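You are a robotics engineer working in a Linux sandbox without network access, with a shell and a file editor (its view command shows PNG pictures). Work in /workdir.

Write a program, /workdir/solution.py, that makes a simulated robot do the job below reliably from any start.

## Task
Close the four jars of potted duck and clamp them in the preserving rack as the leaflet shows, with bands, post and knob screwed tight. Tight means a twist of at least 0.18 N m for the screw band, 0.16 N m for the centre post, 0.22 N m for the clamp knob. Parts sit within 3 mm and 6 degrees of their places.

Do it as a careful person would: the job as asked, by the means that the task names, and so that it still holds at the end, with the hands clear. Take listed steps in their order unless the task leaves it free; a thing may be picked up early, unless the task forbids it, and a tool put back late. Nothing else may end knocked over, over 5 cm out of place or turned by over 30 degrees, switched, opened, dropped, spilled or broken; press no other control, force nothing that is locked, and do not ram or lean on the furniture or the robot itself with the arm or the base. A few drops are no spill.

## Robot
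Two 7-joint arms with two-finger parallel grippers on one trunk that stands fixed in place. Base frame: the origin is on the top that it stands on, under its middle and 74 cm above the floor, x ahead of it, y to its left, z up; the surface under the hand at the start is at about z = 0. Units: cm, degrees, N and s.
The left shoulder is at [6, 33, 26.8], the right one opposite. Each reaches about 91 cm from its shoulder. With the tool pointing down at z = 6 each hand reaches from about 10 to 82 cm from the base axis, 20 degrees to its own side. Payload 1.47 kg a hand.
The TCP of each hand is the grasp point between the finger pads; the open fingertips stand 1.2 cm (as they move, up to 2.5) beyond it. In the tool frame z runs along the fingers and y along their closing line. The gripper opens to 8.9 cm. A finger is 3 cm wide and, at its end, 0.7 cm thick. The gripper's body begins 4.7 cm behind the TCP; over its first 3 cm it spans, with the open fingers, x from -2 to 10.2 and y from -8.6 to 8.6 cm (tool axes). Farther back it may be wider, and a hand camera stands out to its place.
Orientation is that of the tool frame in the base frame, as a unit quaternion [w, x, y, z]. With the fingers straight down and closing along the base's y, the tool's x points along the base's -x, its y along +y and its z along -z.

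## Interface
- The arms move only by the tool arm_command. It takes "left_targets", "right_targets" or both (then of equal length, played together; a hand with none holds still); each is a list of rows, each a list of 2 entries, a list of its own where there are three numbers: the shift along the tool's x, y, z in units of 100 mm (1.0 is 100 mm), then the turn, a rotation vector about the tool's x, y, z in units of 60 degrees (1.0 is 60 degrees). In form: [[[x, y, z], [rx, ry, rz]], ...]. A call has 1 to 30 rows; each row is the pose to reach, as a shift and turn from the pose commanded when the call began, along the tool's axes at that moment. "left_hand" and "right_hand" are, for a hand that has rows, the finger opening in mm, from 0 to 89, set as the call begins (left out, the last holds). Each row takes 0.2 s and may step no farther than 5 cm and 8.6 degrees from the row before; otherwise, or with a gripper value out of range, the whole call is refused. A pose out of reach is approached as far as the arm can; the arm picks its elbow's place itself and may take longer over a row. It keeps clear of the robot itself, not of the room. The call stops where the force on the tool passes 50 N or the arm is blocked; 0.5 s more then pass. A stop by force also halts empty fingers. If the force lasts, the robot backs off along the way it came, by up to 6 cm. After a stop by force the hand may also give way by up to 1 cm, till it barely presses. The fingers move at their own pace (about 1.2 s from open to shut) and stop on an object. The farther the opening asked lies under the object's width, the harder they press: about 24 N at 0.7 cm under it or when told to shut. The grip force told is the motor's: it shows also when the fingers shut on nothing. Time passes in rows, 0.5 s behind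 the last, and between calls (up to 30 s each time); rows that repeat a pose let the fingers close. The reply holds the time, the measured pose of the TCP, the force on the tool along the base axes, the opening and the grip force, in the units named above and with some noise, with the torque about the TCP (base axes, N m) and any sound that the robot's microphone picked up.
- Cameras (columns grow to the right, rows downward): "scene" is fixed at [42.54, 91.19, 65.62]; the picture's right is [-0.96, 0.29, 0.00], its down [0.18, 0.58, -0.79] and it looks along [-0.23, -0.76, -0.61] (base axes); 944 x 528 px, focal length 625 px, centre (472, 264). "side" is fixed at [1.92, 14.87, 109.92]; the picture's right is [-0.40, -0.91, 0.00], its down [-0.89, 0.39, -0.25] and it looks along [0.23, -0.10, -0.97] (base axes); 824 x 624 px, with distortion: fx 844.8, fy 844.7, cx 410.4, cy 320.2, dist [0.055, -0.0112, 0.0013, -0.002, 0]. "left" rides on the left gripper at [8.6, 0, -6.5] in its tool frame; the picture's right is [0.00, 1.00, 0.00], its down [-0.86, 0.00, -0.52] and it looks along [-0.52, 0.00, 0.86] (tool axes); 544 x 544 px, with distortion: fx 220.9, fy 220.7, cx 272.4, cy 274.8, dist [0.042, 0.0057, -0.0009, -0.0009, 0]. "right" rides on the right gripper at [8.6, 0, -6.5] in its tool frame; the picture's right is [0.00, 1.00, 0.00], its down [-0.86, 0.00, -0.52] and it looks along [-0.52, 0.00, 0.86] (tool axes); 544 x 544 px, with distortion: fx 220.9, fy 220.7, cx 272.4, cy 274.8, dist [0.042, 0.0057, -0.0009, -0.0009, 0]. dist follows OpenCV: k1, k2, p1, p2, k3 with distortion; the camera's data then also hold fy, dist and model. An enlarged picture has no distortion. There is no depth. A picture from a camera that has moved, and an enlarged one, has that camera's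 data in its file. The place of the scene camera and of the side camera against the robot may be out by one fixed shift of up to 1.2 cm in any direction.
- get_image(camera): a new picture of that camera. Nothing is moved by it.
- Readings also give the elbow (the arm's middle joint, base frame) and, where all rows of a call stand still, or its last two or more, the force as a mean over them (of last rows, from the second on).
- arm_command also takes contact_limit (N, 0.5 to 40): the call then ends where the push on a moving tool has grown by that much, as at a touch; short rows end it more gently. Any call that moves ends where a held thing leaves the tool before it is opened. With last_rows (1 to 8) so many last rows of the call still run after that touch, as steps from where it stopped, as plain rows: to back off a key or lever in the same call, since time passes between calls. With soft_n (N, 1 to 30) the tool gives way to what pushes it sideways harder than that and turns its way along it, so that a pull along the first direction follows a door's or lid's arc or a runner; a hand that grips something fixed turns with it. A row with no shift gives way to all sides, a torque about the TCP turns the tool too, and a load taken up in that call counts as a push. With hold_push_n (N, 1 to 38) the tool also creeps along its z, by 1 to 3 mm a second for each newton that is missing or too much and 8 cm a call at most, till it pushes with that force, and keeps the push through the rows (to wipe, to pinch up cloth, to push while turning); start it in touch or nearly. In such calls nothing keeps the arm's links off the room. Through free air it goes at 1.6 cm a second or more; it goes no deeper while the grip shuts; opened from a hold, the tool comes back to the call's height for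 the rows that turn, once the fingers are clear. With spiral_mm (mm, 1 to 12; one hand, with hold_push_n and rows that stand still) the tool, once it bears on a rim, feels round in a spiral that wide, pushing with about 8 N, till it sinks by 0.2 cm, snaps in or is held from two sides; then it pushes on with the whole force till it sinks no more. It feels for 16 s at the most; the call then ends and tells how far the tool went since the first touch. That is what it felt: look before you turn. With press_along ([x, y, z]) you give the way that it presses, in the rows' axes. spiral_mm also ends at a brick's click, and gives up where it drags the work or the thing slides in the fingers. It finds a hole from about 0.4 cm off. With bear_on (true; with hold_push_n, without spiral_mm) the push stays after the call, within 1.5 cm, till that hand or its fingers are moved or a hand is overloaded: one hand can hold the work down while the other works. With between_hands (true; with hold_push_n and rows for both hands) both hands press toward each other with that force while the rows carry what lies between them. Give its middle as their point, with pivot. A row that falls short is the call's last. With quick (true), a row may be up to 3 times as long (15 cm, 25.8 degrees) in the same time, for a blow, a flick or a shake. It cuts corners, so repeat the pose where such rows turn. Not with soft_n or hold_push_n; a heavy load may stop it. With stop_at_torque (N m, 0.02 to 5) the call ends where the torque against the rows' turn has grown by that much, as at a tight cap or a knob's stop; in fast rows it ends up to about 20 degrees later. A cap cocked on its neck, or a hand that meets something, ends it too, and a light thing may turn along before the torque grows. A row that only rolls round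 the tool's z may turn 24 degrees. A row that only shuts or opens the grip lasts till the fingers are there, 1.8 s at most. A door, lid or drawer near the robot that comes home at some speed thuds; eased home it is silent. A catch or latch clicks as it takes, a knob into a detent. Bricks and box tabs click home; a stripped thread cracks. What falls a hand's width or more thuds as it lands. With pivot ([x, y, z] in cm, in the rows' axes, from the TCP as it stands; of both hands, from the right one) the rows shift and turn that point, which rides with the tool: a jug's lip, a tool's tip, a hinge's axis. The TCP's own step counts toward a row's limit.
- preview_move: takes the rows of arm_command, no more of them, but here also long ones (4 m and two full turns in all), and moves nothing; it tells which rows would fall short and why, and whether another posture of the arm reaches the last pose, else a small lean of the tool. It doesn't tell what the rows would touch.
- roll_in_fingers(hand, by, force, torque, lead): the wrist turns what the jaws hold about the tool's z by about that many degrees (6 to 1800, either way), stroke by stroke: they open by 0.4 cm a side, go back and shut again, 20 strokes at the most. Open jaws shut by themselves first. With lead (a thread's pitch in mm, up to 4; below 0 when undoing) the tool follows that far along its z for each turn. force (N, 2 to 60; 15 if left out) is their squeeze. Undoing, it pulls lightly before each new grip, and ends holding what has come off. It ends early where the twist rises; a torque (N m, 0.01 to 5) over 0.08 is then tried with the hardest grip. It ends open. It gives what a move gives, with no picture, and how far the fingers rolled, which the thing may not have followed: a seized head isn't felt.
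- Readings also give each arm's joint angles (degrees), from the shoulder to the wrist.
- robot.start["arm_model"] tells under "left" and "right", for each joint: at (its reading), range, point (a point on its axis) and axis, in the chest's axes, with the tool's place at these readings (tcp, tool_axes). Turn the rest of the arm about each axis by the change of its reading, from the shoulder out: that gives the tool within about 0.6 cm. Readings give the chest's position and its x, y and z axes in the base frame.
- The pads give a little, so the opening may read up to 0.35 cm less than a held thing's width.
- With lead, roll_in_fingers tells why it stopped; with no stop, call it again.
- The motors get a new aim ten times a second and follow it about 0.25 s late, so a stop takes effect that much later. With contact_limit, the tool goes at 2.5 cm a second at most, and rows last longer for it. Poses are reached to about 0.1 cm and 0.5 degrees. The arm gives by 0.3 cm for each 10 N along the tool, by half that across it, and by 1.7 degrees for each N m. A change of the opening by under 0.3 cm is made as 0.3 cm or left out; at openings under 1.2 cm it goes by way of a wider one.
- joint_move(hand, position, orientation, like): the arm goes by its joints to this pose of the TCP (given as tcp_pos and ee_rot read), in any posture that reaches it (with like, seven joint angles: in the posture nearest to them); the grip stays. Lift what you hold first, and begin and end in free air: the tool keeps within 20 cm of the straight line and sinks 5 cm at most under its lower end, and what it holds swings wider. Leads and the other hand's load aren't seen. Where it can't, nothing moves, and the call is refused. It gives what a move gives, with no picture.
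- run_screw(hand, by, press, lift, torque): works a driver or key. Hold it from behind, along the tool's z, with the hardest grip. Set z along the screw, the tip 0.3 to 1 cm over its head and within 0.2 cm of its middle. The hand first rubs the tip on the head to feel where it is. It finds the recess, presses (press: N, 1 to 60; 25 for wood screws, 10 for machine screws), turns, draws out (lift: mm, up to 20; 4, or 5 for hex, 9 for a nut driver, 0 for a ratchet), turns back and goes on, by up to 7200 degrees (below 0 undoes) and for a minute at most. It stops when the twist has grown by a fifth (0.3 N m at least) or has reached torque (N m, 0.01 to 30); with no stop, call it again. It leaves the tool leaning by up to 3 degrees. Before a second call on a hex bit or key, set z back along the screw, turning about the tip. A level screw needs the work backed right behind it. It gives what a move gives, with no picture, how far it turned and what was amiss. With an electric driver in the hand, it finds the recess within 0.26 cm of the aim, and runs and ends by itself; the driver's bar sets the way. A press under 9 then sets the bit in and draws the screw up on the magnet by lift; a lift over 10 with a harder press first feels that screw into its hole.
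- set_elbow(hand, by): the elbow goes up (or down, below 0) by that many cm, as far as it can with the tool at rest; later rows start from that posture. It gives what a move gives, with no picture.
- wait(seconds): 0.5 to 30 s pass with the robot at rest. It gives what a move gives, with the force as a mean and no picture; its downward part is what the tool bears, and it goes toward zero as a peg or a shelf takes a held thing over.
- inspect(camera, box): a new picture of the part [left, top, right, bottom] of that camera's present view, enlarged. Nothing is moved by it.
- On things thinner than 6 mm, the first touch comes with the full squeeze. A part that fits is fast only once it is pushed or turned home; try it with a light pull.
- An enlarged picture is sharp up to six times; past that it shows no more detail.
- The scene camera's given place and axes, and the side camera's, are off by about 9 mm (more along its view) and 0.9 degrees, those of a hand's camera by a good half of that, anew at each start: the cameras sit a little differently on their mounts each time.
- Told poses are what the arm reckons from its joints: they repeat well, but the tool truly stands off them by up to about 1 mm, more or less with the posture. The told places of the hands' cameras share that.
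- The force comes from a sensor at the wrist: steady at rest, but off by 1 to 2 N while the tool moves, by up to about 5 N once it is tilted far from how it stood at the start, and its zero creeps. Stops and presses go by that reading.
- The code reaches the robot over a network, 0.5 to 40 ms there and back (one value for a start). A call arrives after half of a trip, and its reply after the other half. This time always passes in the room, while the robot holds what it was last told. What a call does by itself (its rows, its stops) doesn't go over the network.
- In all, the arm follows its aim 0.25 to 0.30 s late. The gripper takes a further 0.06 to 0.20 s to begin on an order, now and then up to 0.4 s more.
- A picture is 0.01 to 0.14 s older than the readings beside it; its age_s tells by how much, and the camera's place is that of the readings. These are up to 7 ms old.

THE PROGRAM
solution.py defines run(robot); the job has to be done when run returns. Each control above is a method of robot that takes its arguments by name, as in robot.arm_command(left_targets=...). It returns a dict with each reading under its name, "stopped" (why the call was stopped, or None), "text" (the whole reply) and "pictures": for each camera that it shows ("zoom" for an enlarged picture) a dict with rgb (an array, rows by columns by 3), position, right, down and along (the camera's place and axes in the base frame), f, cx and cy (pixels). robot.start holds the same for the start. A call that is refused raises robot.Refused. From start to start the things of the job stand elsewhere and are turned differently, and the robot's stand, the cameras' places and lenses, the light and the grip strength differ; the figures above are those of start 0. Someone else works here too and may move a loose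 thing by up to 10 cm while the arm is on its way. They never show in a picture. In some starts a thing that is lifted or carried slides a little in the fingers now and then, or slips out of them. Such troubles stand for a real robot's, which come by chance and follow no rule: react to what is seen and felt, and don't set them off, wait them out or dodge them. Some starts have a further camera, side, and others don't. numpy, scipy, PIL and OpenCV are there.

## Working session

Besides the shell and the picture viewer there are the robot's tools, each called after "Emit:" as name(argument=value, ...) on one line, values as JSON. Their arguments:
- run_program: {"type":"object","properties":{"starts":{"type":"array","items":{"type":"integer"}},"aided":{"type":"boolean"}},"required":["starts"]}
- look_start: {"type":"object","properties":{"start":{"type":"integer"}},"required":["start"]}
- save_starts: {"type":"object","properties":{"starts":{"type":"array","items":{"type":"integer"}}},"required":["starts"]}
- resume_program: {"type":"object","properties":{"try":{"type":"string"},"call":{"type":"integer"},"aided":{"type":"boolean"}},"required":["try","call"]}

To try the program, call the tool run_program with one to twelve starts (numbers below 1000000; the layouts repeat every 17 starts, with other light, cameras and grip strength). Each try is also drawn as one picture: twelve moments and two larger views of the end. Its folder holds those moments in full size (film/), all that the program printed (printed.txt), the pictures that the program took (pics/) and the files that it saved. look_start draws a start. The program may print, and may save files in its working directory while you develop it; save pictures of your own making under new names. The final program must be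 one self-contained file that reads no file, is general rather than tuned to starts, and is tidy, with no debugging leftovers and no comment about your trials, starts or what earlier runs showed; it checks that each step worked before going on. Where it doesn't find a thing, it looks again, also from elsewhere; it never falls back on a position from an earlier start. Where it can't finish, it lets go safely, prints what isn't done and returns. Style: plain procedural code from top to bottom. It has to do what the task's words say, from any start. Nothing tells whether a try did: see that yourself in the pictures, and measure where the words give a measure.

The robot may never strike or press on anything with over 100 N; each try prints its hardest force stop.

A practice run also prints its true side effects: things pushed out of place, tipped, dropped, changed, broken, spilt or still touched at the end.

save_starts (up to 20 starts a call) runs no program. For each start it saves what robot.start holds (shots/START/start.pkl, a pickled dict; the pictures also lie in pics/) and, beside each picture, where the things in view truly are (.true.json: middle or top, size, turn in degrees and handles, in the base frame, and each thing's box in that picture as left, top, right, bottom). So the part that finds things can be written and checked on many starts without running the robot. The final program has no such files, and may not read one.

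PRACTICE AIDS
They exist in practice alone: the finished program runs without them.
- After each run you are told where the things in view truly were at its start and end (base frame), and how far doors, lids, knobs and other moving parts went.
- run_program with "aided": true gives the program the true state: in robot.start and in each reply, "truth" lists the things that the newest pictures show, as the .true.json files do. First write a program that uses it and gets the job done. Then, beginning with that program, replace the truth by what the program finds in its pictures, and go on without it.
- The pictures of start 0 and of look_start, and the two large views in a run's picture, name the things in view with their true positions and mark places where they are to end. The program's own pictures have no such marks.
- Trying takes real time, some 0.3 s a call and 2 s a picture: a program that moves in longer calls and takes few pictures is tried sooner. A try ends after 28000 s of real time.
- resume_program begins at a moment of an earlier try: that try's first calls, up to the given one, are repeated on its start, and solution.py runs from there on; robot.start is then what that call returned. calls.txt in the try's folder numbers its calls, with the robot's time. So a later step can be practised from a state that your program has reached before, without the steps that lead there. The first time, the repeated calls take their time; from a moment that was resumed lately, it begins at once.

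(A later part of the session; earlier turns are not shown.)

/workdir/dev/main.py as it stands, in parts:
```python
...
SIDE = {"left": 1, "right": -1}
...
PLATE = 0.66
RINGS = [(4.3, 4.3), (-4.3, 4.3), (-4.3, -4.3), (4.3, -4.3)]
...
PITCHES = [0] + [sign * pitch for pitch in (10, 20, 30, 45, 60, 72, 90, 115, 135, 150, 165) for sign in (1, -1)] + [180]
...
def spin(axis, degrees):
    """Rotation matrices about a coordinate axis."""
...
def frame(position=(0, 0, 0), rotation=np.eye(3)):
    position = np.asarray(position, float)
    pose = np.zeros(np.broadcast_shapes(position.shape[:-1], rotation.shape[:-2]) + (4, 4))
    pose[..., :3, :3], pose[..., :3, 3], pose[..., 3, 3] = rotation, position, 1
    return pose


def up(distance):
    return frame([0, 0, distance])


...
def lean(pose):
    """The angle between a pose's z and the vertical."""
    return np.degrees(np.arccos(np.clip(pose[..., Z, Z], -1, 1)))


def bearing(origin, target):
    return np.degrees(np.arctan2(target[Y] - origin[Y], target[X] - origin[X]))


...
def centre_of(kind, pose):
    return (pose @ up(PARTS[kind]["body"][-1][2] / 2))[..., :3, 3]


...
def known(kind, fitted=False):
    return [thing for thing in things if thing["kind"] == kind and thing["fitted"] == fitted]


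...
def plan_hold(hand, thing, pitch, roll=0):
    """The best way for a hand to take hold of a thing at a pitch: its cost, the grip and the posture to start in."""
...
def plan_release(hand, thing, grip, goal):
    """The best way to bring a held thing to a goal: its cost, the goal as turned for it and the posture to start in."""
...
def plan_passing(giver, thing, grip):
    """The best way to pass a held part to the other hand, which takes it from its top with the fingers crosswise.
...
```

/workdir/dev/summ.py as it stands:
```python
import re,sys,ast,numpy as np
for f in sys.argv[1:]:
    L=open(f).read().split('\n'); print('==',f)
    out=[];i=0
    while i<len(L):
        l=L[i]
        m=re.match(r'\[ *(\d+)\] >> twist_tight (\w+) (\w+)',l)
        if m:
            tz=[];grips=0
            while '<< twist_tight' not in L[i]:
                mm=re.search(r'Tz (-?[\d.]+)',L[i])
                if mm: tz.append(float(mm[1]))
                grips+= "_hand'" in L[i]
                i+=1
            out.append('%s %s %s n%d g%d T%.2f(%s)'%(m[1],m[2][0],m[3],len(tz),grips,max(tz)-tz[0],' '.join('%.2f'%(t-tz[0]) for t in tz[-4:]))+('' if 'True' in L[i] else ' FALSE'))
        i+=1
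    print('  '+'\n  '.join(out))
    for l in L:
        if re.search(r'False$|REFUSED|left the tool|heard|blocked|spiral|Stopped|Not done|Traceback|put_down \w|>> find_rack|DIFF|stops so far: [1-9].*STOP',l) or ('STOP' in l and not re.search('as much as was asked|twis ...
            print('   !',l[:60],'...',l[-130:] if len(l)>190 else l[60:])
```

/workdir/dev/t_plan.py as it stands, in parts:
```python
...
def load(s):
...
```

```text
------------------------------------------------------------------------------------------------------------------------------------------------------------------------------------------------------------------------------------------------------------------------------------------------------------------------------------------------------------------------------------------------------------------------------------------------------------------------------------------------------------------------------------------------------------------------------------------------------------------------------------------------------------------------------------------------------------------------------------------------------------------------------------------------------------------------------------------------------------------------------------------------------------------------------------------------------------------------------------------------------------------------------------------------------------------------------------------------------------------------------------------------------------------------------------------------------------------------------------------------------------------------------------------------------------------------------------------------------------------------------------------------------------------------------------------------------------------------------------------------------------------------------------------------------------------------------------------------------------------------------------------------------------------------------------------------------------------------------------------------------------------------------------------------------------------------------------------------------------------------------------------------------------------------------------------------------------------------------------------------------------------------------------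--------------------------------------------

start 124: the program ran to its end; ended at 1671 s after 788 calls; force stops 0; side effects: none; picture: runs/028_start124/film.png
truly, at the start (base frame, cm): preserving rack middle [36.5, 22.2, 1.0], turned -83.0 degrees; potted duck jar middle [39.5, 51.0, 4.5], turned -167.0 degrees; glass lid middle [16.7, -5.5, 0.7], turned -43.0 degrees; potted duck jar middle [28.4, 46.6, 4.5], turned 160.0 degrees; glass lid middle [26.3, -12.1, 1.6], turned -171.0 degrees; potted duck jar middle [28.7, 60.0, 4.5], turned -179.0 degrees; glass lid middle [6.4, -13.7, 0.7], turned 103.0 degrees; potted duck jar middle [37.5, 40.5, 4.5], turned -130.0 degrees; glass lid middle [10.8, 5.1, 0.7], turned 127.0 degrees; hold-down cross middle [43.8, -1.0, 1.8], turned -90.0 degrees; screw band middle [32.6, 5.9, 2.0], turned -95.0 degrees; screw band middle [51.8, -12.4, 1.7], turned 67.0 degrees; screw band middle [33.2, -11.6, 2.0], turned 90.0 degrees; screw band middle [46.4, -22.7, 2.0], turned -103.0 degrees; centre post middle [39.8, 58.0, 6.4], turned 90.0 degrees; clamp knob middle [35.9, -20.2, 2.0], turned 154.0 degrees
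truly, at the end (base frame, cm): preserving rack middle [36.5, 22.2, 1.0], turned -83.0 degrees; potted duck jar middle [32.8, 17.3, 4.2], turned -170.0 degrees; glass lid middle [31.7, 26.1, 7.9], turned -108.0 degrees; potted duck jar middle [41.2, 18.4, 4.2], turned 84.0 degrees; glass lid middle [40.3, 27.0, 7.9], turned 170.0 degrees; potted duck jar middle [40.3, 27.0, 4.2], turned 144.0 degrees; glass lid middle [41.2, 18.5, 7.9], turned 69.0 degrees; potted duck jar middle [31.7, 26.0, 4.2], turned -121.0 degrees; hold-down cross middle [36.5, 22.1, 9.7], turned -82.0 degrees; screw band middle [40.3, 27.0, 7.7], turned 47.0 degrees; screw band middle [41.2, 18.4, 7.7], turned 55.0 degrees; screw band middle [32.8, 17.3, 7.7], turned -112.0 degrees; screw band middle [31.7, 26.0, 7.7], turned -96.0 degrees; centre post middle [36.5, 22.2, 6.2], turned -127.0 degrees; clamp knob middle [36.5, 22.2, 11.6], turned 153.0 degrees; green napkin middle [33.9, -98.9, 1.5], its own corners [[36.9, -93.8, 0.1], [43.3, -100.0, 0.1], [34.3, -111.4, 0.1], [23.1, -91.9, 0.1]], 35% lying open
tted [41.35 18.28  4.27] lean 0 score 0.83
[1672]    thing jar fitted [40.28 26.97  4.25] lean 0 score 0.80
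[1672]    thing jar fitted [32.76 17.3   4.28] lean 0 score 0.82
[1672]    thing lid fitted [32.82 17.26  7.89] lean 0 score 0.82
[1672]    thing lid fitted [40.27 27.    7.9 ] lean 0 score 0.79
[1672]    thing lid fitted [31.75 25.81  7.87] lean 0 score 0.85
[1672]    thing lid fitted [41.34 18.35  7.88] lean 0 score 0.84
[1672]    thing post fitted [36.49 22.15  6.15] lean 0 score 0.72
--------------------------------------------------------------------------------------------------------------------------------------------------------------------------------------------------------------------------------------------------------------------------------------------------------------------------------------------------------------------------------------------------------------------------------------------------------------------------------------------------------------------------------------------------------------------------------------------------------------------------------------------------------------------------------------------------------------------------------------------------------------------------------------------------------------------------------------------------------------------------------------------------------------------------------------------------------------------------------------------------------------------------------------------------------------------------------------------------------------------------------------------------------------------------------------------------------------------------------------------------------------------------------------------------------------------------------------------------------------------------------------------------------------------------------------------------------------------------------------------------------------------------------------------------------------------------------------------------------------------------------------------------------------------------------------------------------------------------------------------------------------------------------------------------------------------------------------------------------------------------------------------------------------------------------------------------------------------------------------------------------------------------------------------------------------------------------
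```

```bash
cd /workdir; f=runs/028_start120/printed.txt; n=$(grep -n ">> install jar" $f | head -1 | cut -d: -f1); tail -n +$n $f | grep -v "fit#" | sed -E "s/'orientation': \[[^]]*\], //; s/ Tz [-0-9.]+//; s/ +/ /g" | cut -c1-250 | head -150
```

```text
[ 373] >> install jar
[ 373] >> pick_up left jar [30.71 50.43 1.03] lean 0.1 pitch 0
[ 378] arm_c r [35.48, 20.04, 21.86] q [55, 27, 8, 82, -4, 70, 34] gap 3.67 F [-0.3, -1.0, -0.3] 
[ 381] joint r [31.75, -27.05, 31.83] q [-4, -45, 11, 138, 9, 85, 19] gap 3.67 F [-0.4, -0.1, -0.1] 
[ 384] joint r [28.04, -73.91, 35.99] q [-77, -2, 15, 98, 0, 84, 0] gap 3.67 F [0.1, 0.0, 0.0] 
[ 386] joint l [30.72, 50.35, 22.0] q [-34, -34, -1, 148, -1, 65, -64] gap 3.71 F [0.2, 0.2, -0.1] 
[ 387] arm_c l {'left_hand': 68.0} [30.67, 50.44, 22.0] q [-34, -33, -1, 148, -1, 65, -65] gap 6.8 F [0.1, -0.1, -0.1] 
[ 392] arm_c l {'contact_limit': 6} [30.72, 50.51, 11.84] q [-33, -23, -2, 159, -1, 44, -64] gap 6.8 F [-0.3, -0.1, 0.4] 
[ 394] arm_c l {'contact_limit': 6} [30.73, 50.52, 11.86] q [-33, -23, -2, 159, -1, 44, -64] gap 6.8 F [-0.1, -0.1, 0.3] 
[ 399] arm_c l {'contact_limit': 5} [30.62, 50.58, 6.02] q [-33, -12, -3, 162, -1, 30, -65] gap 6.8 F [0.1, -0.5, 0.3] 
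[ 401] arm_c l {'left_hand': 44.0} [30.62, 50.58, 6.02] q [-33, -12, -3, 162, -1, 30, -65] gap 5.13 F [0.4, -0.3, 0.6] 
[ 402] arm_c l [30.62, 50.58, 8.02] q [-33, -16, -3, 161, -2, 35, -65] gap 5.13 F [0.1, -0.3, -1.9] 
[ 403] arm_c l [30.62, 50.53, 21.73] q [-34, -33, -1, 149, -1, 64, -65] gap 4.32 F [-0.6, -0.4, -0.1] STOP stopped in row 4 (left hand): the held thing left the tool; the commanded pose is now the measured one stopped in row 4 (left hand): the held t
[ 403] << pick_up False
[ 403] >> search left jar
[ 404] arm_c l [30.62, 50.49, 29.08] q [-33, -35, -2, 138, -1, 77, -65] gap 4.39 F [0.2, -0.4, 0.0] 
[ 404] FINDS left jar ['[31.17 51.45 4.55] lean 0 0.87 ', '[31.2 51.44 2.92] lean 178 0.74 ']
[ 404] << search 
[ 404] >> pick_up left jar [31.18 51.45 0.95] lean 0.1 pitch 0
[ 431] joint r [27.97, -73.94, 35.98] q [-77, -2, 15, 98, 0, 84, 0] gap 3.67 F [0.0, 0.0, 0.0] 
[ 432] joint l [31.11, 51.43, 22.04] q [-36, -31, 0, 147, 0, 64, -66] gap 4.39 F [0.0, -0.7, -0.1] 
[ 434] arm_c l {'left_hand': 68.0} [31.11, 51.44, 22.03] q [-36, -31, 0, 147, 0, 64, -66] gap 6.8 F [0.3, -0.7, 0.2] 
[ 439] arm_c l {'contact_limit': 6} [31.19, 51.51, 11.79] q [-35, -21, -2, 157, -1, 43, -66] gap 6.8 F [-0.1, -0.3, 0.6] 
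[ 440] arm_c l {'contact_limit': 6} [31.19, 51.5, 11.88] q [-35, -21, -2, 157, -1, 44, -66] gap 6.8 F [-0.3, -0.1, 0.2] 
[ 445] arm_c l {'contact_limit': 5} [31.17, 51.3, 5.95] q [-34, -11, -2, 161, 0, 29, -66] gap 6.8 F [0.0, 0.0, -0.1] 
[ 446] arm_c l {'left_hand': 44.0} [31.11, 51.41, 5.96] q [-34, -11, -3, 161, 0, 29, -67] gap 5.13 F [0.4, -0.7, 0.5] 
[ 448] arm_c l [31.17, 51.36, 7.99] q [-34, -15, -2, 160, 0, 34, -66] gap 5.13 F [-0.1, -0.4, -1.7] 
[ 450] arm_c l [31.12, 51.33, 22.0] q [-35, -32, -1, 147, 0, 64, -66] gap 5.13 F [-0.4, -0.1, -2.0] 
[ 450] << pick_up True
[ 450] >> set_on left
[ 451] joint r [27.99, -73.93, 35.98] q [-77, -2, 15, 98, 0, 84, 0] gap 3.67 F [0.1, -0.1, 0.1] 
[ 453] joint l [39.52, 24.73, 21.96] q [12, -24, 1, 142, 1, 62, -88] gap 5.13 F [-0.2, -0.1, -1.4] 
[ 460] arm_c l {'contact_limit': 6} [39.59, 24.84, 8.69] q [12, -9, 1, 153, 1, 36, -88] gap 5.13 F [0.0, -0.2, -1.2] 
[ 460] >> lower_onto left goal [39.5 24.77 0.66]
[ 462] arm_c l {'contact_limit': 5} [39.57, 24.84, 7.6] q [12, -7, 1, 153, 2, 34, -89] gap 5.13 F [0.2, -0.4, -1.3] 
[ 463] arm_c l {'contact_limit': 5} [39.49, 24.79, 7.54] q [12, -7, 1, 154, 1, 33, -88] gap 5.13 F [-0.3, -0.6, -1.3] 
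[ 468] arm_c l {'contact_limit': 4} [39.62, 24.75, 5.71] q [12, -4, 1, 154, 1, 29, -88] gap 5.13 F [0.2, -0.5, 0.6] 
[ 468] << lower_onto True
[ 469] arm_c l {'left_hand': 64.0} [39.58, 24.76, 5.6] q [12, -4, 1, 154, 1, 29, -88] gap 6.36 F [-0.1, -0.2, 0.2] 
[ 471] arm_c l [39.61, 24.82, 11.51] q [12, -13, 1, 152, 1, 42, -88] gap 6.36 F [-0.3, -0.6, 0.2] 
[ 471] << set_on True
[ 471] << install 
[ 471] >> install jar
[ 471] >> pick_up left jar [30.51 61.94 0.55] lean 14.0 pitch 0
[ 478] joint r [27.99, -73.93, 35.98] q [-77, -2, 15, 98, 0, 84, 0] gap 3.67 F [-0.1, 0.0, 0.1] 
[ 479] arm_c l [39.56, 24.82, 22.0] q [13, -24, 1, 142, 1, 62, -87] gap 6.36 F [0.3, -0.3, 0.2] 
[ 482] joint l [30.93, 64.53, 22.07] q [-61, -2, 5, 119, 7, 76, -88] gap 6.36 F [0.2, -0.6, 0.4] 
[ 484] arm_c l {'left_hand': 68.0} [30.89, 64.62, 21.95] q [-61, -2, 5, 119, 7, 76, -88] gap 6.77 F [-0.2, -0.4, 0.4] 
[ 489] arm_c l {'contact_limit': 6} [30.86, 64.48, 11.2] q [-59, 6, 5, 129, 7, 58, -89] gap 6.77 F [0.0, -0.5, 0.7] 
[ 491] arm_c l {'contact_limit': 6} [30.87, 64.66, 11.22] q [-59, 6, 4, 129, 7, 58, -89] gap 6.77 F [0.0, -0.5, 0.4] 
[ 495] arm_c l {'contact_limit': 5} [30.7, 63.03, 5.53] q [-63, 11, 9, 134, 7, 48, -89] gap 6.77 F [-0.1, -0.3, 0.6] 
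[ 497] arm_c l {'left_hand': 44.0} [30.69, 63.02, 5.52] q [-63, 11, 9, 134, 7, 48, -89] gap 5.17 F [-0.2, -0.6, 0.6] 
[ 499] arm_c l [30.65, 63.06, 7.55] q [-63, 8, 9, 133, 7, 51, -89] gap 5.17 F [0.1, -0.4, -1.7] 
[ 500] arm_c l [30.7, 62.95, 21.99] q [-62, -5, 7, 122, 8, 75, -88] gap 5.17 F [0.2, -0.7, -1.9] 
[ 500] << pick_up True
[ 500] >> set_on left
[ 502] joint r [27.99, -73.93, 35.99] q [-77, -2, 15, 98, 0, 84, 0] gap 3.67 F [0.0, 0.1, -0.1] 
[ 504] joint l [31.04, 24.02, 21.99] q [19, -42, 1, 154, 0, 68, 9] gap 5.17 F [0.0, -0.6, -1.6] 
[ 512] arm_c l {'contact_limit': 6} [30.93, 24.17, 8.68] q [19, -27, 2, 168, 0, 39, 9] gap 5.17 F [-0.4, -0.3, -1.6] 
[ 512] >> lower_onto left goal [30.92 24.12 0.66]
[ 514] arm_c l {'contact_limit': 5} [31.09, 24.16, 7.61] q [18, -24, 1, 169, 0, 35, 9] gap 5.17 F [-0.3, -0.5, -1.9] 
[ 515] arm_c l {'contact_limit': 5} [31.05, 24.03, 7.55] q [19, -24, 1, 169, 1, 35, 8] gap 5.17 F [-0.3, -0.4, -1.8] 
[ 520] arm_c l {'contact_limit': 4} [30.97, 24.12, 5.74] q [19, -20, 1, 170, 0, 30, 9] gap 5.17 F [-0.6, -0.2, -1.9] STOP stopped in row 21 (left hand): the force on the tool changed by as much as was asked; the commanded pose now lies on the row's l
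[ 520] << lower_onto True
[ 521] arm_c l {'left_hand': 64.0} [30.98, 24.12, 5.74] q [19, -20, 1, 170, 0, 30, 9] gap 6.39 F [-0.7, -0.3, -0.2] 
[ 523] arm_c l [30.92, 24.1, 11.64] q [19, -33, 1, 166, 1, 46, 9] gap 6.39 F [-0.3, -0.3, -0.1] 
[ 523] << set_on True
[ 523] << install 
[ 523] >> install jar
[ 523] >> pick_up left jar [23.35 53.25 0.94] lean 0.1 pitch 0
[ 527] joint r [27.99, -73.93, 35.98] q [-77, -2, 15, 98, 0, 84, 0] gap 3.67 F [-0.1, 0.0, -0.3] 
[ 529] arm_c l [30.95, 24.07, 21.97] q [18, -43, 1, 154, 1, 68, 9] gap 6.36 F [-0.7, -0.1, 0.3] 
[ 531] joint l [23.3, 53.28, 22.01] q [-47, -42, -2, 153, -1, 68, -33] gap 6.39 F [-0.4, -0.5, 0.1] 
[ 532] arm_c l {'left_hand': 68.0} [23.31, 53.28, 22.01] q [-47, -42, -2, 153, -1, 68, -33] gap 6.8 F [-0.2, -0.6, 0.0] 
[ 537] arm_c l {'contact_limit': 6} [23.34, 53.31, 11.83] q [-46, -32, -3, 166, -3, 46, -33] gap 6.8 F [-0.2, -0.2, 0.1] 
[ 538] arm_c l {'contact_limit': 6} [23.34, 53.32, 11.85] q [-46, -32, -4, 166, -2, 46, -33] gap 6.8 F [-0.2, 0.1, 0.2] 
[ 543] arm_c l {'contact_limit': 5} [23.21, 53.35, 5.94] q [-46, -20, -4, 169, -3, 31, -33] gap 6.8 F [-0.3, -0.1, 0.1] 
[ 545] arm_c l {'left_hand': 44.0} [23.25, 53.35, 5.96] q [-46, -20, -4, 169, -3, 31, -32] gap 5.2 F [0.0, -0.5, 0.5] 
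[ 547] arm_c l [23.35, 53.41, 7.99] q [-46, -24, -4, 168, -3, 37, -32] gap 5.2 F [-0.3, -0.9, -2.0] 
[ 548] arm_c l [23.26, 53.47, 21.95] q [-47, -41, -3, 153, -2, 68, -33] gap 4.45 F [-0.3, -0.5, -0.1] STOP stopped in row 5 (left hand): the held thing left the tool; the commanded pose is now the measured one stopped in row 5 (left hand): the held t
[ 548] << pick_up False
[ 548] >> search left jar
[ 549] arm_c l [23.25, 53.45, 29.09] q [-46, -42, -3, 142, -2, 80, -33] gap 4.45 F [-0.4, -0.4, 0.0] 
[ 549] FINDS left jar []
[ 573] joint r [27.99, -73.93, 35.98] q [-77, -2, 15, 98, 0, 84, 0] gap 3.67 F [-0.1, 0.1, -0.5] 
[ 575] joint l [22.97, 16.0, 44.01] q [43, -48, 6, 123, -6, 96, 47] gap 4.45 F [-0.3, -0.3, -0.2] 
[ 575] FINDS left jar ['[16.29 45.87 2.78] lean 91 0.73 ', '[33.42 -3.37 3.57] lean 164 0.62 ', '[ 39.51 -12.76 3.5 ] lean 153 0.53 ']
[ 575] << search 
[ 575] >> pick_up left jar [22.04 39.37 0.81] lean 1.1 pitch 20
[ 613] joint r [27.99, -73.93, 35.98] q [-77, -2, 15, 98, 0, 84, 0] gap 3.67 F [-0.2, -0.1, -0.3] 
[ 615] joint l [24.43, 39.84, 21.99] q [-21, -38, 3, 149, -1, 88, -4] gap 4.45 F [0.3, -0.1, 0.1] 
[ 616] arm_c l {'left_hand': 68.0} [24.43, 39.83, 21.98] q [-21, -38, 3, 149, -1, 88, -4] gap 6.83 F [0.0, 0.0, 0.2] 
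[ 621] arm_c l {'contact_limit': 6} [24.43, 39.75, 11.76] q [-21, -28, 3, 161, -1, 68, -3] gap 6.83 F [0.0, 0.2, 0.2] 
[ 623] arm_c l {'contact_limit': 6} [24.43, 39.78, 11.77] q [-21, -29, 2, 162, -1, 67, -4] gap 6.83 F [-0.4, 0.2, 0.1] 
[ 627] arm_c l {'contact_limit': 5} [22.46, 39.4, 6.23] q [-21, -24, 2, 169, -1, 55, -4] gap 6.83 F [-0.1, 0.1, -0.2] 
[ 629] arm_c l {'left_hand': 44.0} [22.47, 39.4, 6.24] q [-21, -24, 2, 169, -1, 55, -3] gap 5.2 F [0.2, -0.2, -0.3] 
[ 631] arm_c l [22.51, 39.46, 8.28] q [-21, -28, 2, 168, -1, 60, -4] gap 5.2 F [-0.1, -0.2, -1.9] 
[ 632] arm_c l [22.46, 39.44, 21.77] q [-20, -43, 1, 153, -1, 90, -4] gap 4.39 F [0.1, -0.4, -0.4] STOP stopped in row 4 (left hand): the held thing left the tool; the commanded pose is now the measured one stopped in row 4 (left hand): the held thin
[ 632] << pick_up False
[ 632] >> search left jar
[ 633] arm_c l [22.41, 39.43, 28.96] q [-20, -43, 1, 141, -1, 102, -5] gap 4.39 F [0.0, -0.2, -0.3] 
[ 633] FINDS left jar ['[14.02 50.72 2.65] lean 90 0.80 ', '[15.82 38.7 2.63] lean 90 0.79 ']
[ 633] << search 
Stopped: no jar is to be seen within reach.
[ 659] joint l [27.94, 74.1, 36.01] q [-51, -2, -11, 97, 0, 85, 0] gap 4.39 F [-0.2, -0.2, 0.3] 
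[ 660] joint r [27.98, -73.95, 35.98] q [-77, -2, 15, 98, 0, 84, 0] gap 3.67 F [-0.4, 0.0, -0.1] 
Not done: 2 x jar not in place.
Not done: 4 x lid not in place.
Not done: 4 x band not in place.
Not done: 1 x cross not in place.
Not done: 1 x knob not in place.
[ 660] thing rack [35.55 20.18 0.35] lean 0 score 0.90
[ 660] thing leaflet [53.24 22.21 -0.44] lean 2 score 0.80
[ 660] thing cross [44.27 -1.33 1.76] lean 0 score 0.97
[ 660] thing knob [ 48.11 -14.67 1.68] lean 0 score 0.90
[ 660] thing band [33.69 -4.31 1.55] lean 2 score 0.90
[ 660] thing band [ 40.03 -13.91 1.8 ] lean 1 score 0.95
[ 660] thing band [ 39.79 -23.92 1.89] lean 18 score 0.94
[ 660] thing lid [17.38 -4.1 1.4 ] lean 1 score 0.83
[ 660] thing lid [14.28 2.95 1.43] lean 23 score 0.83
[ 660] thing lid [ 31.6 -17.52 1.41] lean 0 score 0.92
[ 660] thing lid [ 6.78 -18.6 0.91] lean 1 score 0.84
[ 660] thing post fitted [35.58 20.18 6.11] lean 0 score 0.78
[ 660] thing jar fitted [30.92 24.12 4.26] lean 0 score 0.85
[ 660] thing band [ 50.4 -24. 1.8] lean 13 score 0.90
[ 660] thing jar fitted [39.5 24.77 4.26] lean 0 score 0.87
[ 660] thing jar [16.29 45.87 2.78] lean 91 score 0.73
[ 660] thing jar [14.02 50.72 2.65] lean 90 score 0.80
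----------------------------------------------------------------------------------------------------------------------------------------------------------------------------------------------------------------------------------------------------------
```

View /workdir/runs/028_start120/film.png

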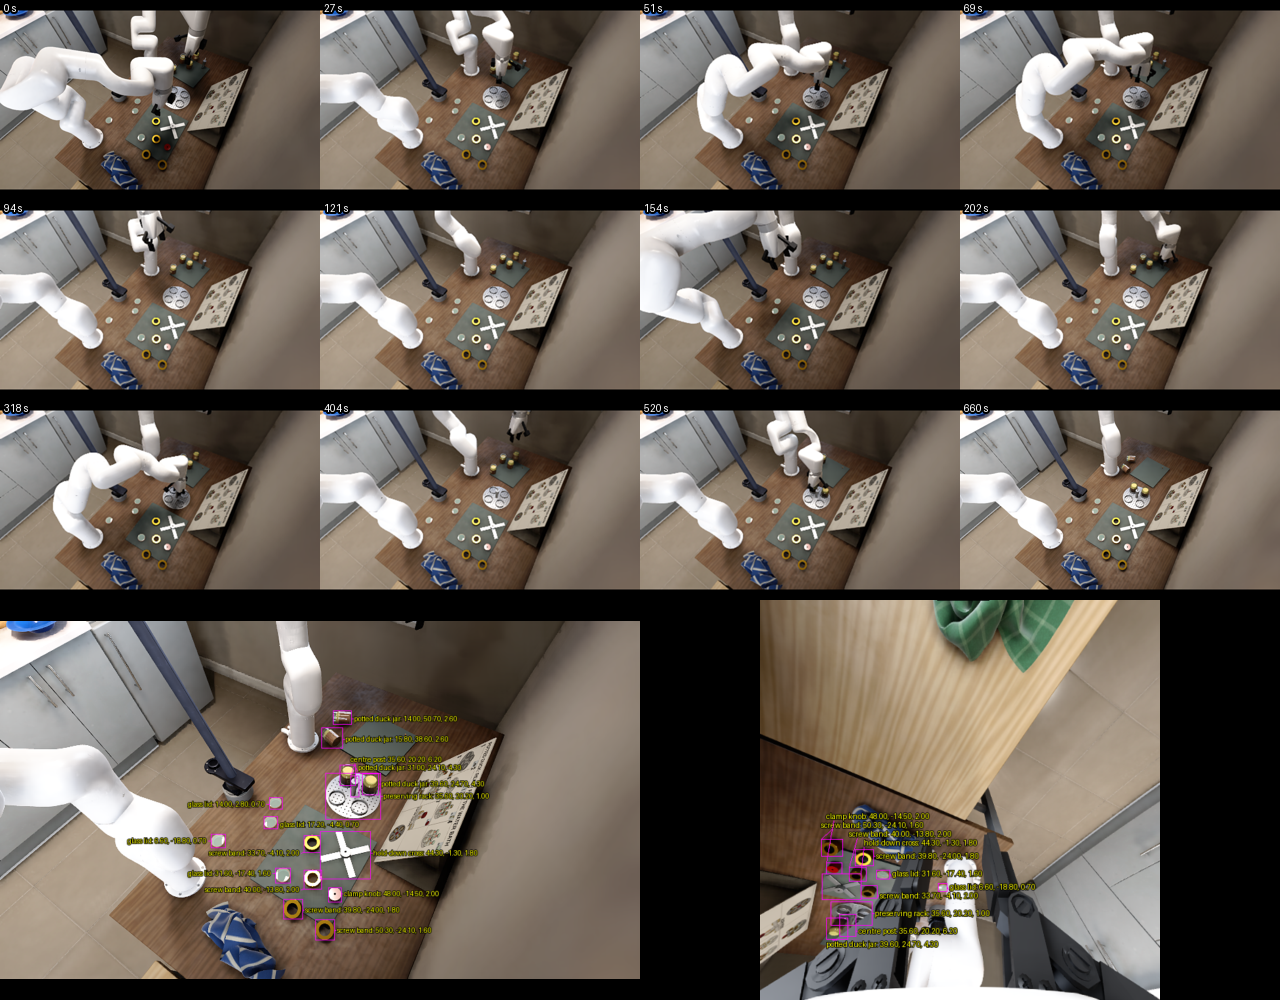

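```bash
cd /workdir; cat dev/t_fall2.py; grep "fit#" runs/028_start120/printed.txt | tail -18 | cut -c1-110; ls runs/028_start120 | head -5; ls runs/028_start120/*.jpg | tail -5; grep -c "left the tool" runs/0*/printed.txt | grep -v ":0"
```

```text
import sys; sys.path.insert(0,'dev')
from t_plan import *
rng=np.random.default_rng(2)
kind=sys.argv[1]
for s in map(int,sys.argv[2:]):
    for rep in range(8):
        rack=load(s)
        thing=known(kind)[0]
        spots=clear_spots(thing)
        spots=[p for p in spots if p[1]>rack['pose'][1,3]]
        spot=spots[rng.integers(len(spots))]
        yaw=rng.uniform(0,360)
        r,hh=PARTS[kind]['body'][0][0],PARTS[kind]['body'][-1][2]
        thing['pose']=frame([*spot,0])@turned(yaw)@up(r)@turned(90,Y)@up(-hh/2)@turned(rng.uniform(0,360))
        goal=rack['pose']@frame([4.3,4.3,PLATE]) if kind!='post' else rack['pose']@up(PLATE)
        t0=time.time()
        c,p=choose_hold(thing,goal)
        if p is None:
            print(s,kind,spot,'yaw %.0f'%yaw,'NONE',[(pt,h[0],'%.0f'%plan_hold(h,thing,pt)[0]) for pt in (45,-45,60,-60,72,-72) for h in SIDE if plan_hold(h,thing,pt)[0]<1e3],flush=True); continue
        h,grip,j=p
        print('%d %s %s yaw %.0f: %s c%.0f pitch %.0f tool lean %.0f steep %s %.0fs'%(s,kind,spot,yaw,h,c,180-lean(grip),180-lean(thing['pose']@grip),steep(thing,grip),time.time()-t0),flush=True)
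[ 575]   fit#187 jar [ 38.96 -11.04   6.99] lean 153.1 score 0.51 delta [ 0.74  2.13  1.12 25.62 -8.08  0.  ] 
[ 575]   fit#188 jar [23.67  3.65  2.05] lean 82.8 score 0.27 delta [-0.04 -0.67  0.05  0.49 -0.04  0.  ] 
[ 575]   fit#189 jar [23.59  3.34  1.11] lean 82.9 score 0.26 delta [ 1.61 -0.37  0.18  0.48 -7.13  0.  ] 
[ 575]   fit#190 jar [15.12  3.96  6.76] lean 162.5 score 0.39 delta [0.34 0.42 0.51 5.11 0.63 0.  ] 
[ 575]   fit#191 jar [14.9   3.87  6.45] lean 163.6 score 0.34 delta [-0.6   0.91  0.94 11.37 11.8  -0.  ] 
[ 616]   fit#192 jar [22.04 39.34  0.88] lean 1.1 score 0.76 delta [-0.   -0.03  0.06  0.   -0.   -0.  ] 
[ 621]   fit#193 jar [22.17 39.26  0.91] lean 0.1 score 0.80 delta [ 0.13 -0.09  0.03 -0.84 -0.74  0.  ] 
[ 621]   fit#194 jar [22.17 39.26  0.91] lean 0.1 score 0.80 delta [ 0.07  0.01  0.03  0.08 -0.05 -0.  ] 
[ 633]   fit#195 jar [17.28 52.24  2.65] lean 90.0 score 0.80 delta [-0.07  0.   -0.04 -0.09  0.34  0.  ] 
[ 633]   fit#196 jar [17.27 52.24  2.64] lean 90.0 score 0.80 delta [-0.02 -0.   -0.04 -0.08  0.02 -0.  ] 
[ 633]   fit#197 jar [19.23 37.56  2.62] lean 90.0 score 0.79 delta [ 0.09  0.01  0.02  0.26 -0.61 -0.  ] 
[ 633]   fit#198 jar [19.23 37.56  2.62] lean 90.0 score 0.79 delta [ 0.03  0.01  0.02  0.26 -0.05  0.  ] 
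[ 633]   fit#199 jar [ -5.09 -26.21   6.53] lean 145.8 score 0.47 delta [ 0.25  0.62 -0.28 -0.04  0.94  0.  ] 
[ 633]   fit#200 jar [ -4.93 -26.42   6.65] lean 145.9 score 0.41 delta [  3.54   0.42   0.86  -0.09 -34.13   
[ 633]   fit#201 jar [16.28 37.94  0.39] lean 17.0 score 0.39 delta [-0.04 -0.13 -0.47 -1.44 -0.78  0.  ] 
[ 633]   fit#202 jar [16.28 37.95  0.39] lean 17.0 score 0.38 delta [ -1.58  -1.08  -0.18 -10.21  13.53   0.  
[ 633]   fit#203 jar [19.43 38.52  8.04] lean 159.4 score 0.44 delta [ 0.24 -0.54  0.35 -0.09  2.14 -0.  ] 
[ 633]   fit#204 jar [19.18 38.44  7.77] lean 163.5 score 0.43 delta [-1.22 -0.3   0.79  2.8  16.28  0.  ] 
calls.txt
film
film.png
fit001_rack.jpg
fit002_rack.jpg
runs/028_start120/fit200_jar.jpg
runs/028_start120/fit201_jar.jpg
runs/028_start120/fit202_jar.jpg
runs/028_start120/fit203_jar.jpg
runs/028_start120/fit204_jar.jpg
runs/005_start0/printed.txt:1
runs/008_start0/printed.txt:1
runs/020_start7/printed.txt:3
runs/023_start102/printed.txt:1
runs/026_start2/printed.txt:1
runs/028_start120/printed.txt:3
runs/028_start121/printed.txt:1
```

```bash
cd /workdir; for f in runs/020_start7 runs/023_start102 runs/026_start2 runs/028_start121; do echo == $f; grep -B3 -A1 "left the tool" $f/printed.txt | grep -v "fit#" | sed -E "s/ Tz [-0-9.]+//; s/ q \[[^]]*\]//; s/ +/ /g" | cut -c1-130; done; python dev/summ.py runs/028_start12[1]/printed.txt | cut -c1-200; grep -n "pick_up\|FINDS\|search" runs/028_start121/printed.txt | grep -B4 -A6 search | cut -c1-200
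```

```text
== runs/020_start7
[ 680] << pick_up True
[ 680] >> set_on left
[ 682] joint r [27.97, -74.0, 36.01] gap 3.67 F [0.3, 0.4, -0.4] 
[ 683] joint l [36.27, 23.47, 22.3] gap 3.72 F [-0.7, -1.2, 0.5] STOP stopped (left hand): the held thing left the tool; the comma
[ 684] joint r [27.99, -73.98, 36.0] gap 3.67 F [0.0, 0.2, -0.4] 
--
[1348] arm_c r {'contact_limit': 6} [11.85, 2.58, 4.87] gap 6.12 F [-0.7, 0.8, -0.8] 
[1350] arm_c r {'contact_limit': 5} [11.59, 1.78, 2.92] gap 6.12 F [-0.7, 0.2, -1.2] 
[1352] arm_c r {'right_hand': 37.0} [11.6, 1.8, 3.03] gap 4.44 F [-0.7, 0.3, -1.1] 
[1354] arm_c r [11.65, 1.86, 4.99] gap 3.64 F [-0.9, 0.6, -1.1] STOP stopped in row 4 (right hand): the held thing left the tool; 
[1355] arm_c r [11.64, 1.87, 21.96] gap 3.64 F [-0.8, 0.6, -1.4] 
--
[2548] arm_c l {'hold_push_n': 6, 'spiral_mm': 3, 'press_along': [-0.17491521762393325, -0.004620401974971822, 0.9845726578212303]
[2548] << lower_onto False
[2548] TRUTH lower_onto [('rack', [40.2, 23.6, 1.0], -178.0, 0), ('jar', [35.8, 27.7, 4.3], -85.0, 0), ('lid', [36.3, 19.2, 7.9], 
[2550] arm_c l [36.15, 19.19, 21.76] gap 3.67 F [0.0, 0.1, 0.2] STOP stopped in row 3 (left hand): the held thing left the tool; t
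[2550] << set_on False
== runs/023_start102
[ 978] arm_c r {'contact_limit': 5} [28.21, -8.61, 3.9] gap 6.71 F [0.2, 0.4, 0.2] 
[ 980] arm_c r {'right_hand': 43.0} [28.2, -8.62, 3.9] gap 5.07 F [0.7, 0.2, 0.3] 
[ 982] arm_c r [28.22, -8.64, 5.91] gap 5.07 F [0.3, 0.5, -0.6] 
[ 983] arm_c r [28.16, -8.64, 18.65] gap 4.33 F [0.1, 0.5, -0.3] STOP stopped in row 5 (right hand): the held thing left the tool;
[ 983] << pick_up False
== runs/026_start2
[ 954] arm_c l {'contact_limit': 5} [31.43, -33.39, 3.82] gap 6.13 F [-0.8, 0.5, -0.4] 
[ 956] arm_c l {'left_hand': 37.0} [31.43, -33.39, 3.82] gap 4.45 F [-0.6, 0.7, -0.3] 
[ 957] arm_c l [31.42, -33.39, 5.76] gap 4.45 F [-0.6, 0.8, -0.6] 
[ 958] arm_c l [31.44, -33.35, 19.46] gap 3.56 F [-1.2, 0.6, -1.0] STOP stopped in row 5 (left hand): the held thing left the tool
[ 958] << pick_up False
== runs/028_start121
[ 595] arm_c l {'contact_limit': 5} [26.08, -18.68, 3.61] gap 6.08 F [0.6, -0.5, 0.1] 
[ 597] arm_c l {'left_hand': 37.0} [26.09, -18.69, 3.64] gap 4.45 F [0.3, -0.4, 0.6] 
[ 598] arm_c l [26.1, -18.67, 5.63] gap 4.45 F [0.5, -0.7, -0.5] 
[ 600] arm_c l [25.93, -18.65, 20.36] gap 3.69 F [0.3, 0.1, -0.4] STOP stopped in row 5 (left hand): the held thing left the tool;
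[ 600] << pick_up False
== runs/028_start121/printed.txt
  347 r post n4 g1 T0.25(0.00 -0.01 0.16 0.25)
  1309 r band n4 g1 T0.29(0.00 -0.03 0.22 0.29)
  1366 r band n5 g1 T0.30(0.05 0.17 0.23 0.30)
  1425 l band n5 g1 T0.37(0.01 0.19 0.20 0.37)
  1480 l band n8 g1 T0.41(0.20 0.22 0.18 0.41)
  1781 r knob n30 g3 T0.33(0.26 0.26 0.27 0.33)
   ! [ 600] arm_c l  [25.93, -18.65, 20.36] q [67, 17, 2, 99, 0,  ...  measured one heard: thud | stopped in row 5 (left hand): the held thing left the tool; the commanded pose is now the measured one
   ! [ 600] << pick_up False ... 
   ! [ 748] joint l  [14.01, -15.07, 22.0] q [78, -1, 0, 122, 8,  ... 53, 134] gap 5.72 F [0.0, -0.2, -0.2] Tz 0.0  DIFF 15  
   ! [ 758] << pick_up False ... 
330:[ 515] >> pick_up left jar [21.59 34.56  0.85] lean 18.9 pitch 45
345:[ 540] << pick_up True
365:[ 561] >> pick_up left lid [ 26.4  -18.88   0.55] lean 0.6 pitch 0
379:[ 600] << pick_up False
380:[ 600] >> search left lid
392:[ 601] FINDS left lid ['[ 27.05 -17.89   1.55] lean 0 0.87 ']
393:[ 601] << search 
394:[ 601] >> pick_up left lid [ 27.05 -17.89   0.9 ] lean 0.3 pitch 0
409:[ 652] << pick_up True
429:[ 668] >> pick_up left lid [ 31.71 -33.87   0.5 ] lean 0.4 pitch 10
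444:[ 713] << pick_up True
464:[ 732] >> pick_up left lid [ 13.76 -15.62   0.06] lean 0.7 pitch 10
473:[ 758] << pick_up False
474:[ 758] >> search left lid
481:[ 761] FINDS left lid ['[  3.85 -15.02   0.6 ] lean 1 0.88 ']
482:[ 761] << search 
483:[ 761] >> pick_up left lid [ 17.69 -23.1    0.52] lean 0.7 pitch 20
497:[ 803] << pick_up True
517:[ 821] >> pick_up right lid [  3.85 -15.02  -0.05] lean 0.5 pitch 20
534:[ 855] << pick_up True
554:[ 873] >> pick_up right band [ 42.55 -28.44   1.01] lean 0.3 pitch 0
569:[ 898] << pick_up True
```

```bash
cd /workdir; python dev/summ.py runs/028_start11*/printed.txt runs/028_start12[234]/printed.txt | sed -E 's/\([^)]*\)//' | awk '/^==/{printf "\n%s",$2; next} /!/{printf "\n   %s",substr($0,1,170); next} {printf " | %s %s",$3,$6}'; echo
```

```text
runs/028_start116/printed.txt | post T0.30 | band T0.32 | band T0.32 | band T0.39 | band T0.28 | knob T0.32
      ! [   4] joint r  [27.87, -74.07, 35.99] q [-68, -2, 6, 98, 0, ...  85, 0] gap 8.88 F [-0.2, -0.4, -0.1] Tz -0.01  DIFF 16  
      ! [  14] joint r  [27.98, -74.03, 36.01] q [-68, -2, 6, 98, 0, ...  85, 0] gap 8.88 F [-0.1, 0.2, 0.0] Tz 0.0  DIFF 16  
      ! [  20] joint r  [27.98, -74.03, 36.01] q [-68, -2, 6, 98, 0, ...  85, 0] gap 8.88 F [0.2, 0.0, 0.1] Tz 0.0  DIFF 16  
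      ! [  26] joint r  [27.98, -74.03, 36.01] q [-68, -2, 6, 98, 0, ...  85, 0] gap 8.88 F [0.2, -0.3, -0.2] Tz 0.0  DIFF 16  
      ! [  32] joint r  [27.98, -74.03, 36.01] q [-68, -2, 6, 98, 0, ...  85, 0] gap 8.88 F [0.1, 0.1, -0.2] Tz 0.01  DIFF 16  
      ! [  38] joint r  [27.98, -74.03, 36.01] q [-68, -2, 6, 98, 0, ...  85, 0] gap 8.88 F [0.2, -0.3, -0.1] Tz 0.0  DIFF 16  
runs/028_start117/printed.txt | post T0.24 | band T0.28 | band T0.27 | band T0.38 | band T0.36 | knob T0.36
      ! [ 666] << pick_up False ... 
      ! [ 750] joint l  [38.51, 15.47, 22.03] q [44, -2, -17, 118, 2 ... , 84, 4] gap 4.45 F [0.3, 1.0, -1.0] Tz 0.06  DIFF 21  
runs/028_start118/printed.txt | post T0.28 | band T0.45 | band T0.46 | band T0.27 | band T0.36 | knob T0.39
      ! [ 624] << pick_up False ... 
runs/028_start119/printed.txt | post T0.27 | band T0.28 | band T0.32 | band T0.38 | band T0.31 | knob T0.32
      ! [ 752] REFUSED joint_move {'hand': 'right', 'position': [27. ... 771908469609853, -0.20920423169330676], 'like': [80.4, 3.7, -23.0, 108.2, -3.2, 96.1, -15.5]} it fou
runs/028_start122/printed.txt | post T0.26 | band T0.44 | band T0.45 | band T0.33 | band T0.34 | knob T0.32
      ! [ 797] joint l  [28.09, 73.94, 35.98] q [-34, -2, -27, 98, - ... 1, 85, 1] gap 5.72 F [0.6, -0.3, -0.1] Tz 0.01  DIFF 19  
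      ! [ 820] joint l  [27.95, 74.04, 35.98] q [-34, -2, -28, 98, - ... 1, 85, 1] gap 5.72 F [0.4, -0.4, 0.1] Tz 0.01  DIFF 19  
      ! [ 842] joint l  [27.96, 74.04, 35.98] q [-34, -2, -28, 98, - ... 1, 85, 1] gap 5.72 F [0.3, -0.4, 0.1] Tz 0.01  DIFF 19  
      ! [1483] joint l  [27.95, 74.0, 36.04] q [-36, -2, -25, 98, -1 ... , 84, 1] gap 4.55 F [1.0, -0.4, 0.1] Tz 0.01  DIFF 17  
      ! [1506] joint l  [28.0, 73.97, 36.02] q [-36, -2, -25, 98, -1 ... , 84, 1] gap 4.55 F [1.0, -0.4, 0.0] Tz 0.0  DIFF 17  
      ! [1522] joint l  [28.0, 73.98, 36.01] q [-36, -2, -25, 98, -1 ... , 84, 1] gap 4.55 F [0.9, -0.5, 0.1] Tz 0.0  DIFF 17  
      ! [1719] joint l  [28.0, 73.98, 36.01] q [-36, -2, -25, 98, -1 ... , 84, 1] gap 4.55 F [0.9, -0.7, 0.1] Tz 0.0  DIFF 17  
runs/028_start123/printed.txt | post T0.29 | band T0.30 | band T0.28 | band T0.33 | band T0.27 | knob T0.36
      ! [ 680] << pick_up False ... 
runs/028_start124/printed.txt | post T0.26 | band T0.38 | band T0.37 | band T0.27 | band T0.51 | knob T0.41
```

```bash
cd /workdir; cat > dev/t_120.py <<'EOF'
import sys; sys.path.insert(0,'dev')
from t_plan import *
def lie(bottom,centre):
    d=np.subtract(centre,bottom); return frame(bottom,spin(Z,bearing((0,0),d))@spin(Y,90))
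rack=load(1)
jars=known('jar'); post=known('post')[0]
post['pose']=rack['pose']@up(PLATE); post['fitted']=True
for j,(x,y) in zip(jars[:2],RINGS): j['pose']=rack['pose']@frame([x,y,PLATE]); j['fitted']=True
jars[2]['pose']=lie([17.28,52.24,2.62],[14.02,50.72,2.62]); jars[3]['pose']=lie([19.23,37.56,2.62],[15.82,38.7,2.62])
goal=rack['pose']@frame([*RINGS[2],PLATE])
for t in jars[2:]:
    print('jar',centre_of('jar',t['pose']))
    for p in PITCHES:
        for h in SIDE:
            c,g,j=plan_hold(h,t,p)
            if g is not None:
                print('  ',p,h,'c%.0f'%c,'tool lean %.0f'%(180-lean(t['pose']@g)),'q',j.round(),'release %.0f'%plan_release(h,t,g,goal)[0],'pass %.0f'%plan_passing(h,t,g)[0],flush=True)
EOF
OMP_NUM_THREADS=1 python dev/t_120.py
```

```text
jar [14.  50.7  2.6]
   45 left c26 tool lean 47 q [-157.  -12.   13.  155. -145.  -77. -134.] release 4 pass inf
   -45 left c24 tool lean 47 q [-118.  -12.  -23.  154. -149.  -73.   53.] release 4 pass inf
   60 left c25 tool lean 33 q [-120.  -18.   -3.  149. -152.  -71. -109.] release 4 pass inf
   -60 left c25 tool lean 33 q [-120.  -18.   -3.  149. -152.  -71.   71.] release 5 pass inf
   72 left c18 tool lean 35 q [-101.  -36.   -5.  152.   20.   90.  101.] release 4 pass inf
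   -72 left c18 tool lean 35 q [-101.  -36.   -5.  152.   20.   90.  -79.] release inf pass inf
   90 left c18 tool lean 30 q [-81. -28.  -7. 144.  10.  90. 116.] release 11 pass inf
   -90 left c18 tool lean 30 q [-81. -28.  -7. 144.  10.  90. -64.] release inf pass 4
   115 left c12 tool lean 25 q [-66. -33.  14. 147.  -5.  88. 150.] release inf pass 4
   -115 left c11 tool lean 25 q [-59. -33.   8. 147.  -7.  88. -26.] release inf pass 4
   135 left c11 tool lean 47 q [-50.  -5.  -1. 128.  -9. 103. 149.] release inf pass 4
   -135 left c11 tool lean 47 q [-50.  -5.  -1. 128.  -9. 103. -31.] release inf pass 4
   150 left c9 tool lean 60 q [  9.   6. -51. 124. -13. 109. 162.] release inf pass 5
   165 left c10 tool lean 75 q [ -1.  22. -41. 117. -12. 117. 156.] release inf pass 6
jar [15.8 38.7  2.6]
   72 left c24 tool lean 35 q [  27.   80. -130.  150.   30.  129.   28.] release 4 pass inf
   -72 left c24 tool lean 35 q [  27.   80. -130.  150.   30.  129. -152.] release inf pass inf
   90 left c23 tool lean 30 q [  8. -70. -49. 152. -19. 104. 152.] release 11 pass inf
   -90 left c23 tool lean 30 q [  8. -70. -49. 152. -19. 104. -28.] release inf pass 4
   115 left c20 tool lean 29 q [-119.   85.  128.  147.  -30.  124. -157.] release inf pass 4
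   -115 left c18 tool lean 29 q [ 44. -67. -47. 150. -26. 113.   4.] release inf pass 4
   135 left c11 tool lean 45 q [-55. -45.  51. 148.   4. 101. 136.] release inf pass 4
   -135 left c12 tool lean 45 q [-14. -28.  16. 148.  -8. 102. -20.] release inf pass 4
   150 left c10 tool lean 60 q [ -92.   47.  106.  137.  -23.  123. -152.] release inf pass 5
   165 left c15 tool lean 75 q [ -75.   40.   87.  132.  -20.  127. -154.] release inf pass 6
```

```bash
cd /workdir; for f in runs/02[0-8]_*/printed.txt; do n=$(grep -c "out of reach" $f); [ $n -gt 0 ] && echo $f $n; done; for f in runs/02[3468]_*/printed.txt; do grep -H "out of reach" $f | sed -E "s/ Tz [-0-9.]+//; s/ +/ /g; s/ gap.*hand out of reach, approached as far as the arm can//" | cut -c6-230; done | head -20; grep -h ">> pick_up .* \(jar\|post\) .* lean \([4-9][0-9]\|1[0-9][0-9]\)" -H runs/02[0-8]_*/printed.txt | cut -c1-140
```

```text
runs/020_start9/printed.txt 1
runs/022_start0/printed.txt 1
runs/024_start111/printed.txt 1
runs/024_start114/printed.txt 1
runs/026_start2/printed.txt 1
runs/027_start1/printed.txt 127
024_start111/printed.txt:[ 533] arm_c l [43.96, -1.34, 19.24] q [44, 66, 0, 23, -4, 135, -5]: row 4 (row 4: the arm is stretched; short by 2.7 cm and 0.0 degrees)
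024_start114/printed.txt:[ 81] arm_c r [20.75, 25.06, 18.31] q [25, 19, 48, 122, -72, 12, 143]: row 2 (row 2: the arm would meet the other arm; short by 1.2 cm and 0.0 degrees)
026_start2/printed.txt:[ 960] arm_c l [31.35, -33.21, 28.6] q [66, 56, 2, 25, 5, 91, 143]: row 3 (row 3: the arm is stretched; short by 0.7 cm and 0.0 degrees)
runs/025_start3/printed.txt:[ 584] >> pick_up left jar [50.84 27.    2.58] lean 89.8 pitch 120
runs/025_start3/printed.txt:[ 606] >> pick_up right jar [50.76 27.06  2.6 ] lean 90.0 pitch 90
runs/025_start8/printed.txt:[ 806] >> pick_up left jar [17.58 41.8   7.96] lean 149.8 pitch 165
runs/025_start8/printed.txt:[ 841] >> pick_up left jar [15.33 39.95  7.49] lean 178.3 pitch 150
runs/025_start8/printed.txt:[ 849] >> pick_up left jar [17.05 41.31  7.29] lean 178.3 pitch 150
runs/025_start8/printed.txt:[ 895] >> pick_up left jar [20.89 41.06  8.11] lean 179.7 pitch 150
runs/025_start8/printed.txt:[ 908] >> pick_up left jar [19.63 41.24  7.51] lean 164.9 pitch 150
runs/025_start8/printed.txt:[ 959] >> pick_up left jar [19.76 41.19  7.24] lean 179.8 pitch 150
runs/025_start8/printed.txt:[1011] >> pick_up right jar [19.78 41.15  7.38] lean 179.8 pitch 120
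runs/025_start8/printed.txt:[1065] >> pick_up right jar [23.77 41.38  8.64] lean 179.3 pitch 150
runs/025_start8/printed.txt:[1123] >> pick_up left jar [24.02 37.14  8.03] lean 179.6 pitch 150
runs/025_start8/printed.txt:[1186] >> pick_up right jar [24.04 36.95  8.2 ] lean 179.7 pitch 150
runs/025_start8/printed.txt:[1247] >> pick_up left jar [34.84 24.5   2.65] lean 89.4 pitch 60
runs/026_start11/printed.txt:[ 510] >> pick_up left jar [ 1.44 10.03  2.74] lean 90.2 pitch 20
runs/026_start14/printed.txt:[ 586] >> pick_up left jar [32.08 29.85  3.32] lean 91.0 pitch 20
runs/026_start2/printed.txt:[ 521] >> pick_up left jar [38.96 21.33  3.47] lean 89.5 pitch 20
runs/026_start2/printed.txt:[ 650] >> pick_up left jar [19.54  2.07  2.72] lean 90.2 pitch 60
runs/026_start2/printed.txt:[ 707] >> pick_up left jar [ 18.32 -10.52   2.73] lean 89.6 pitch 45
```

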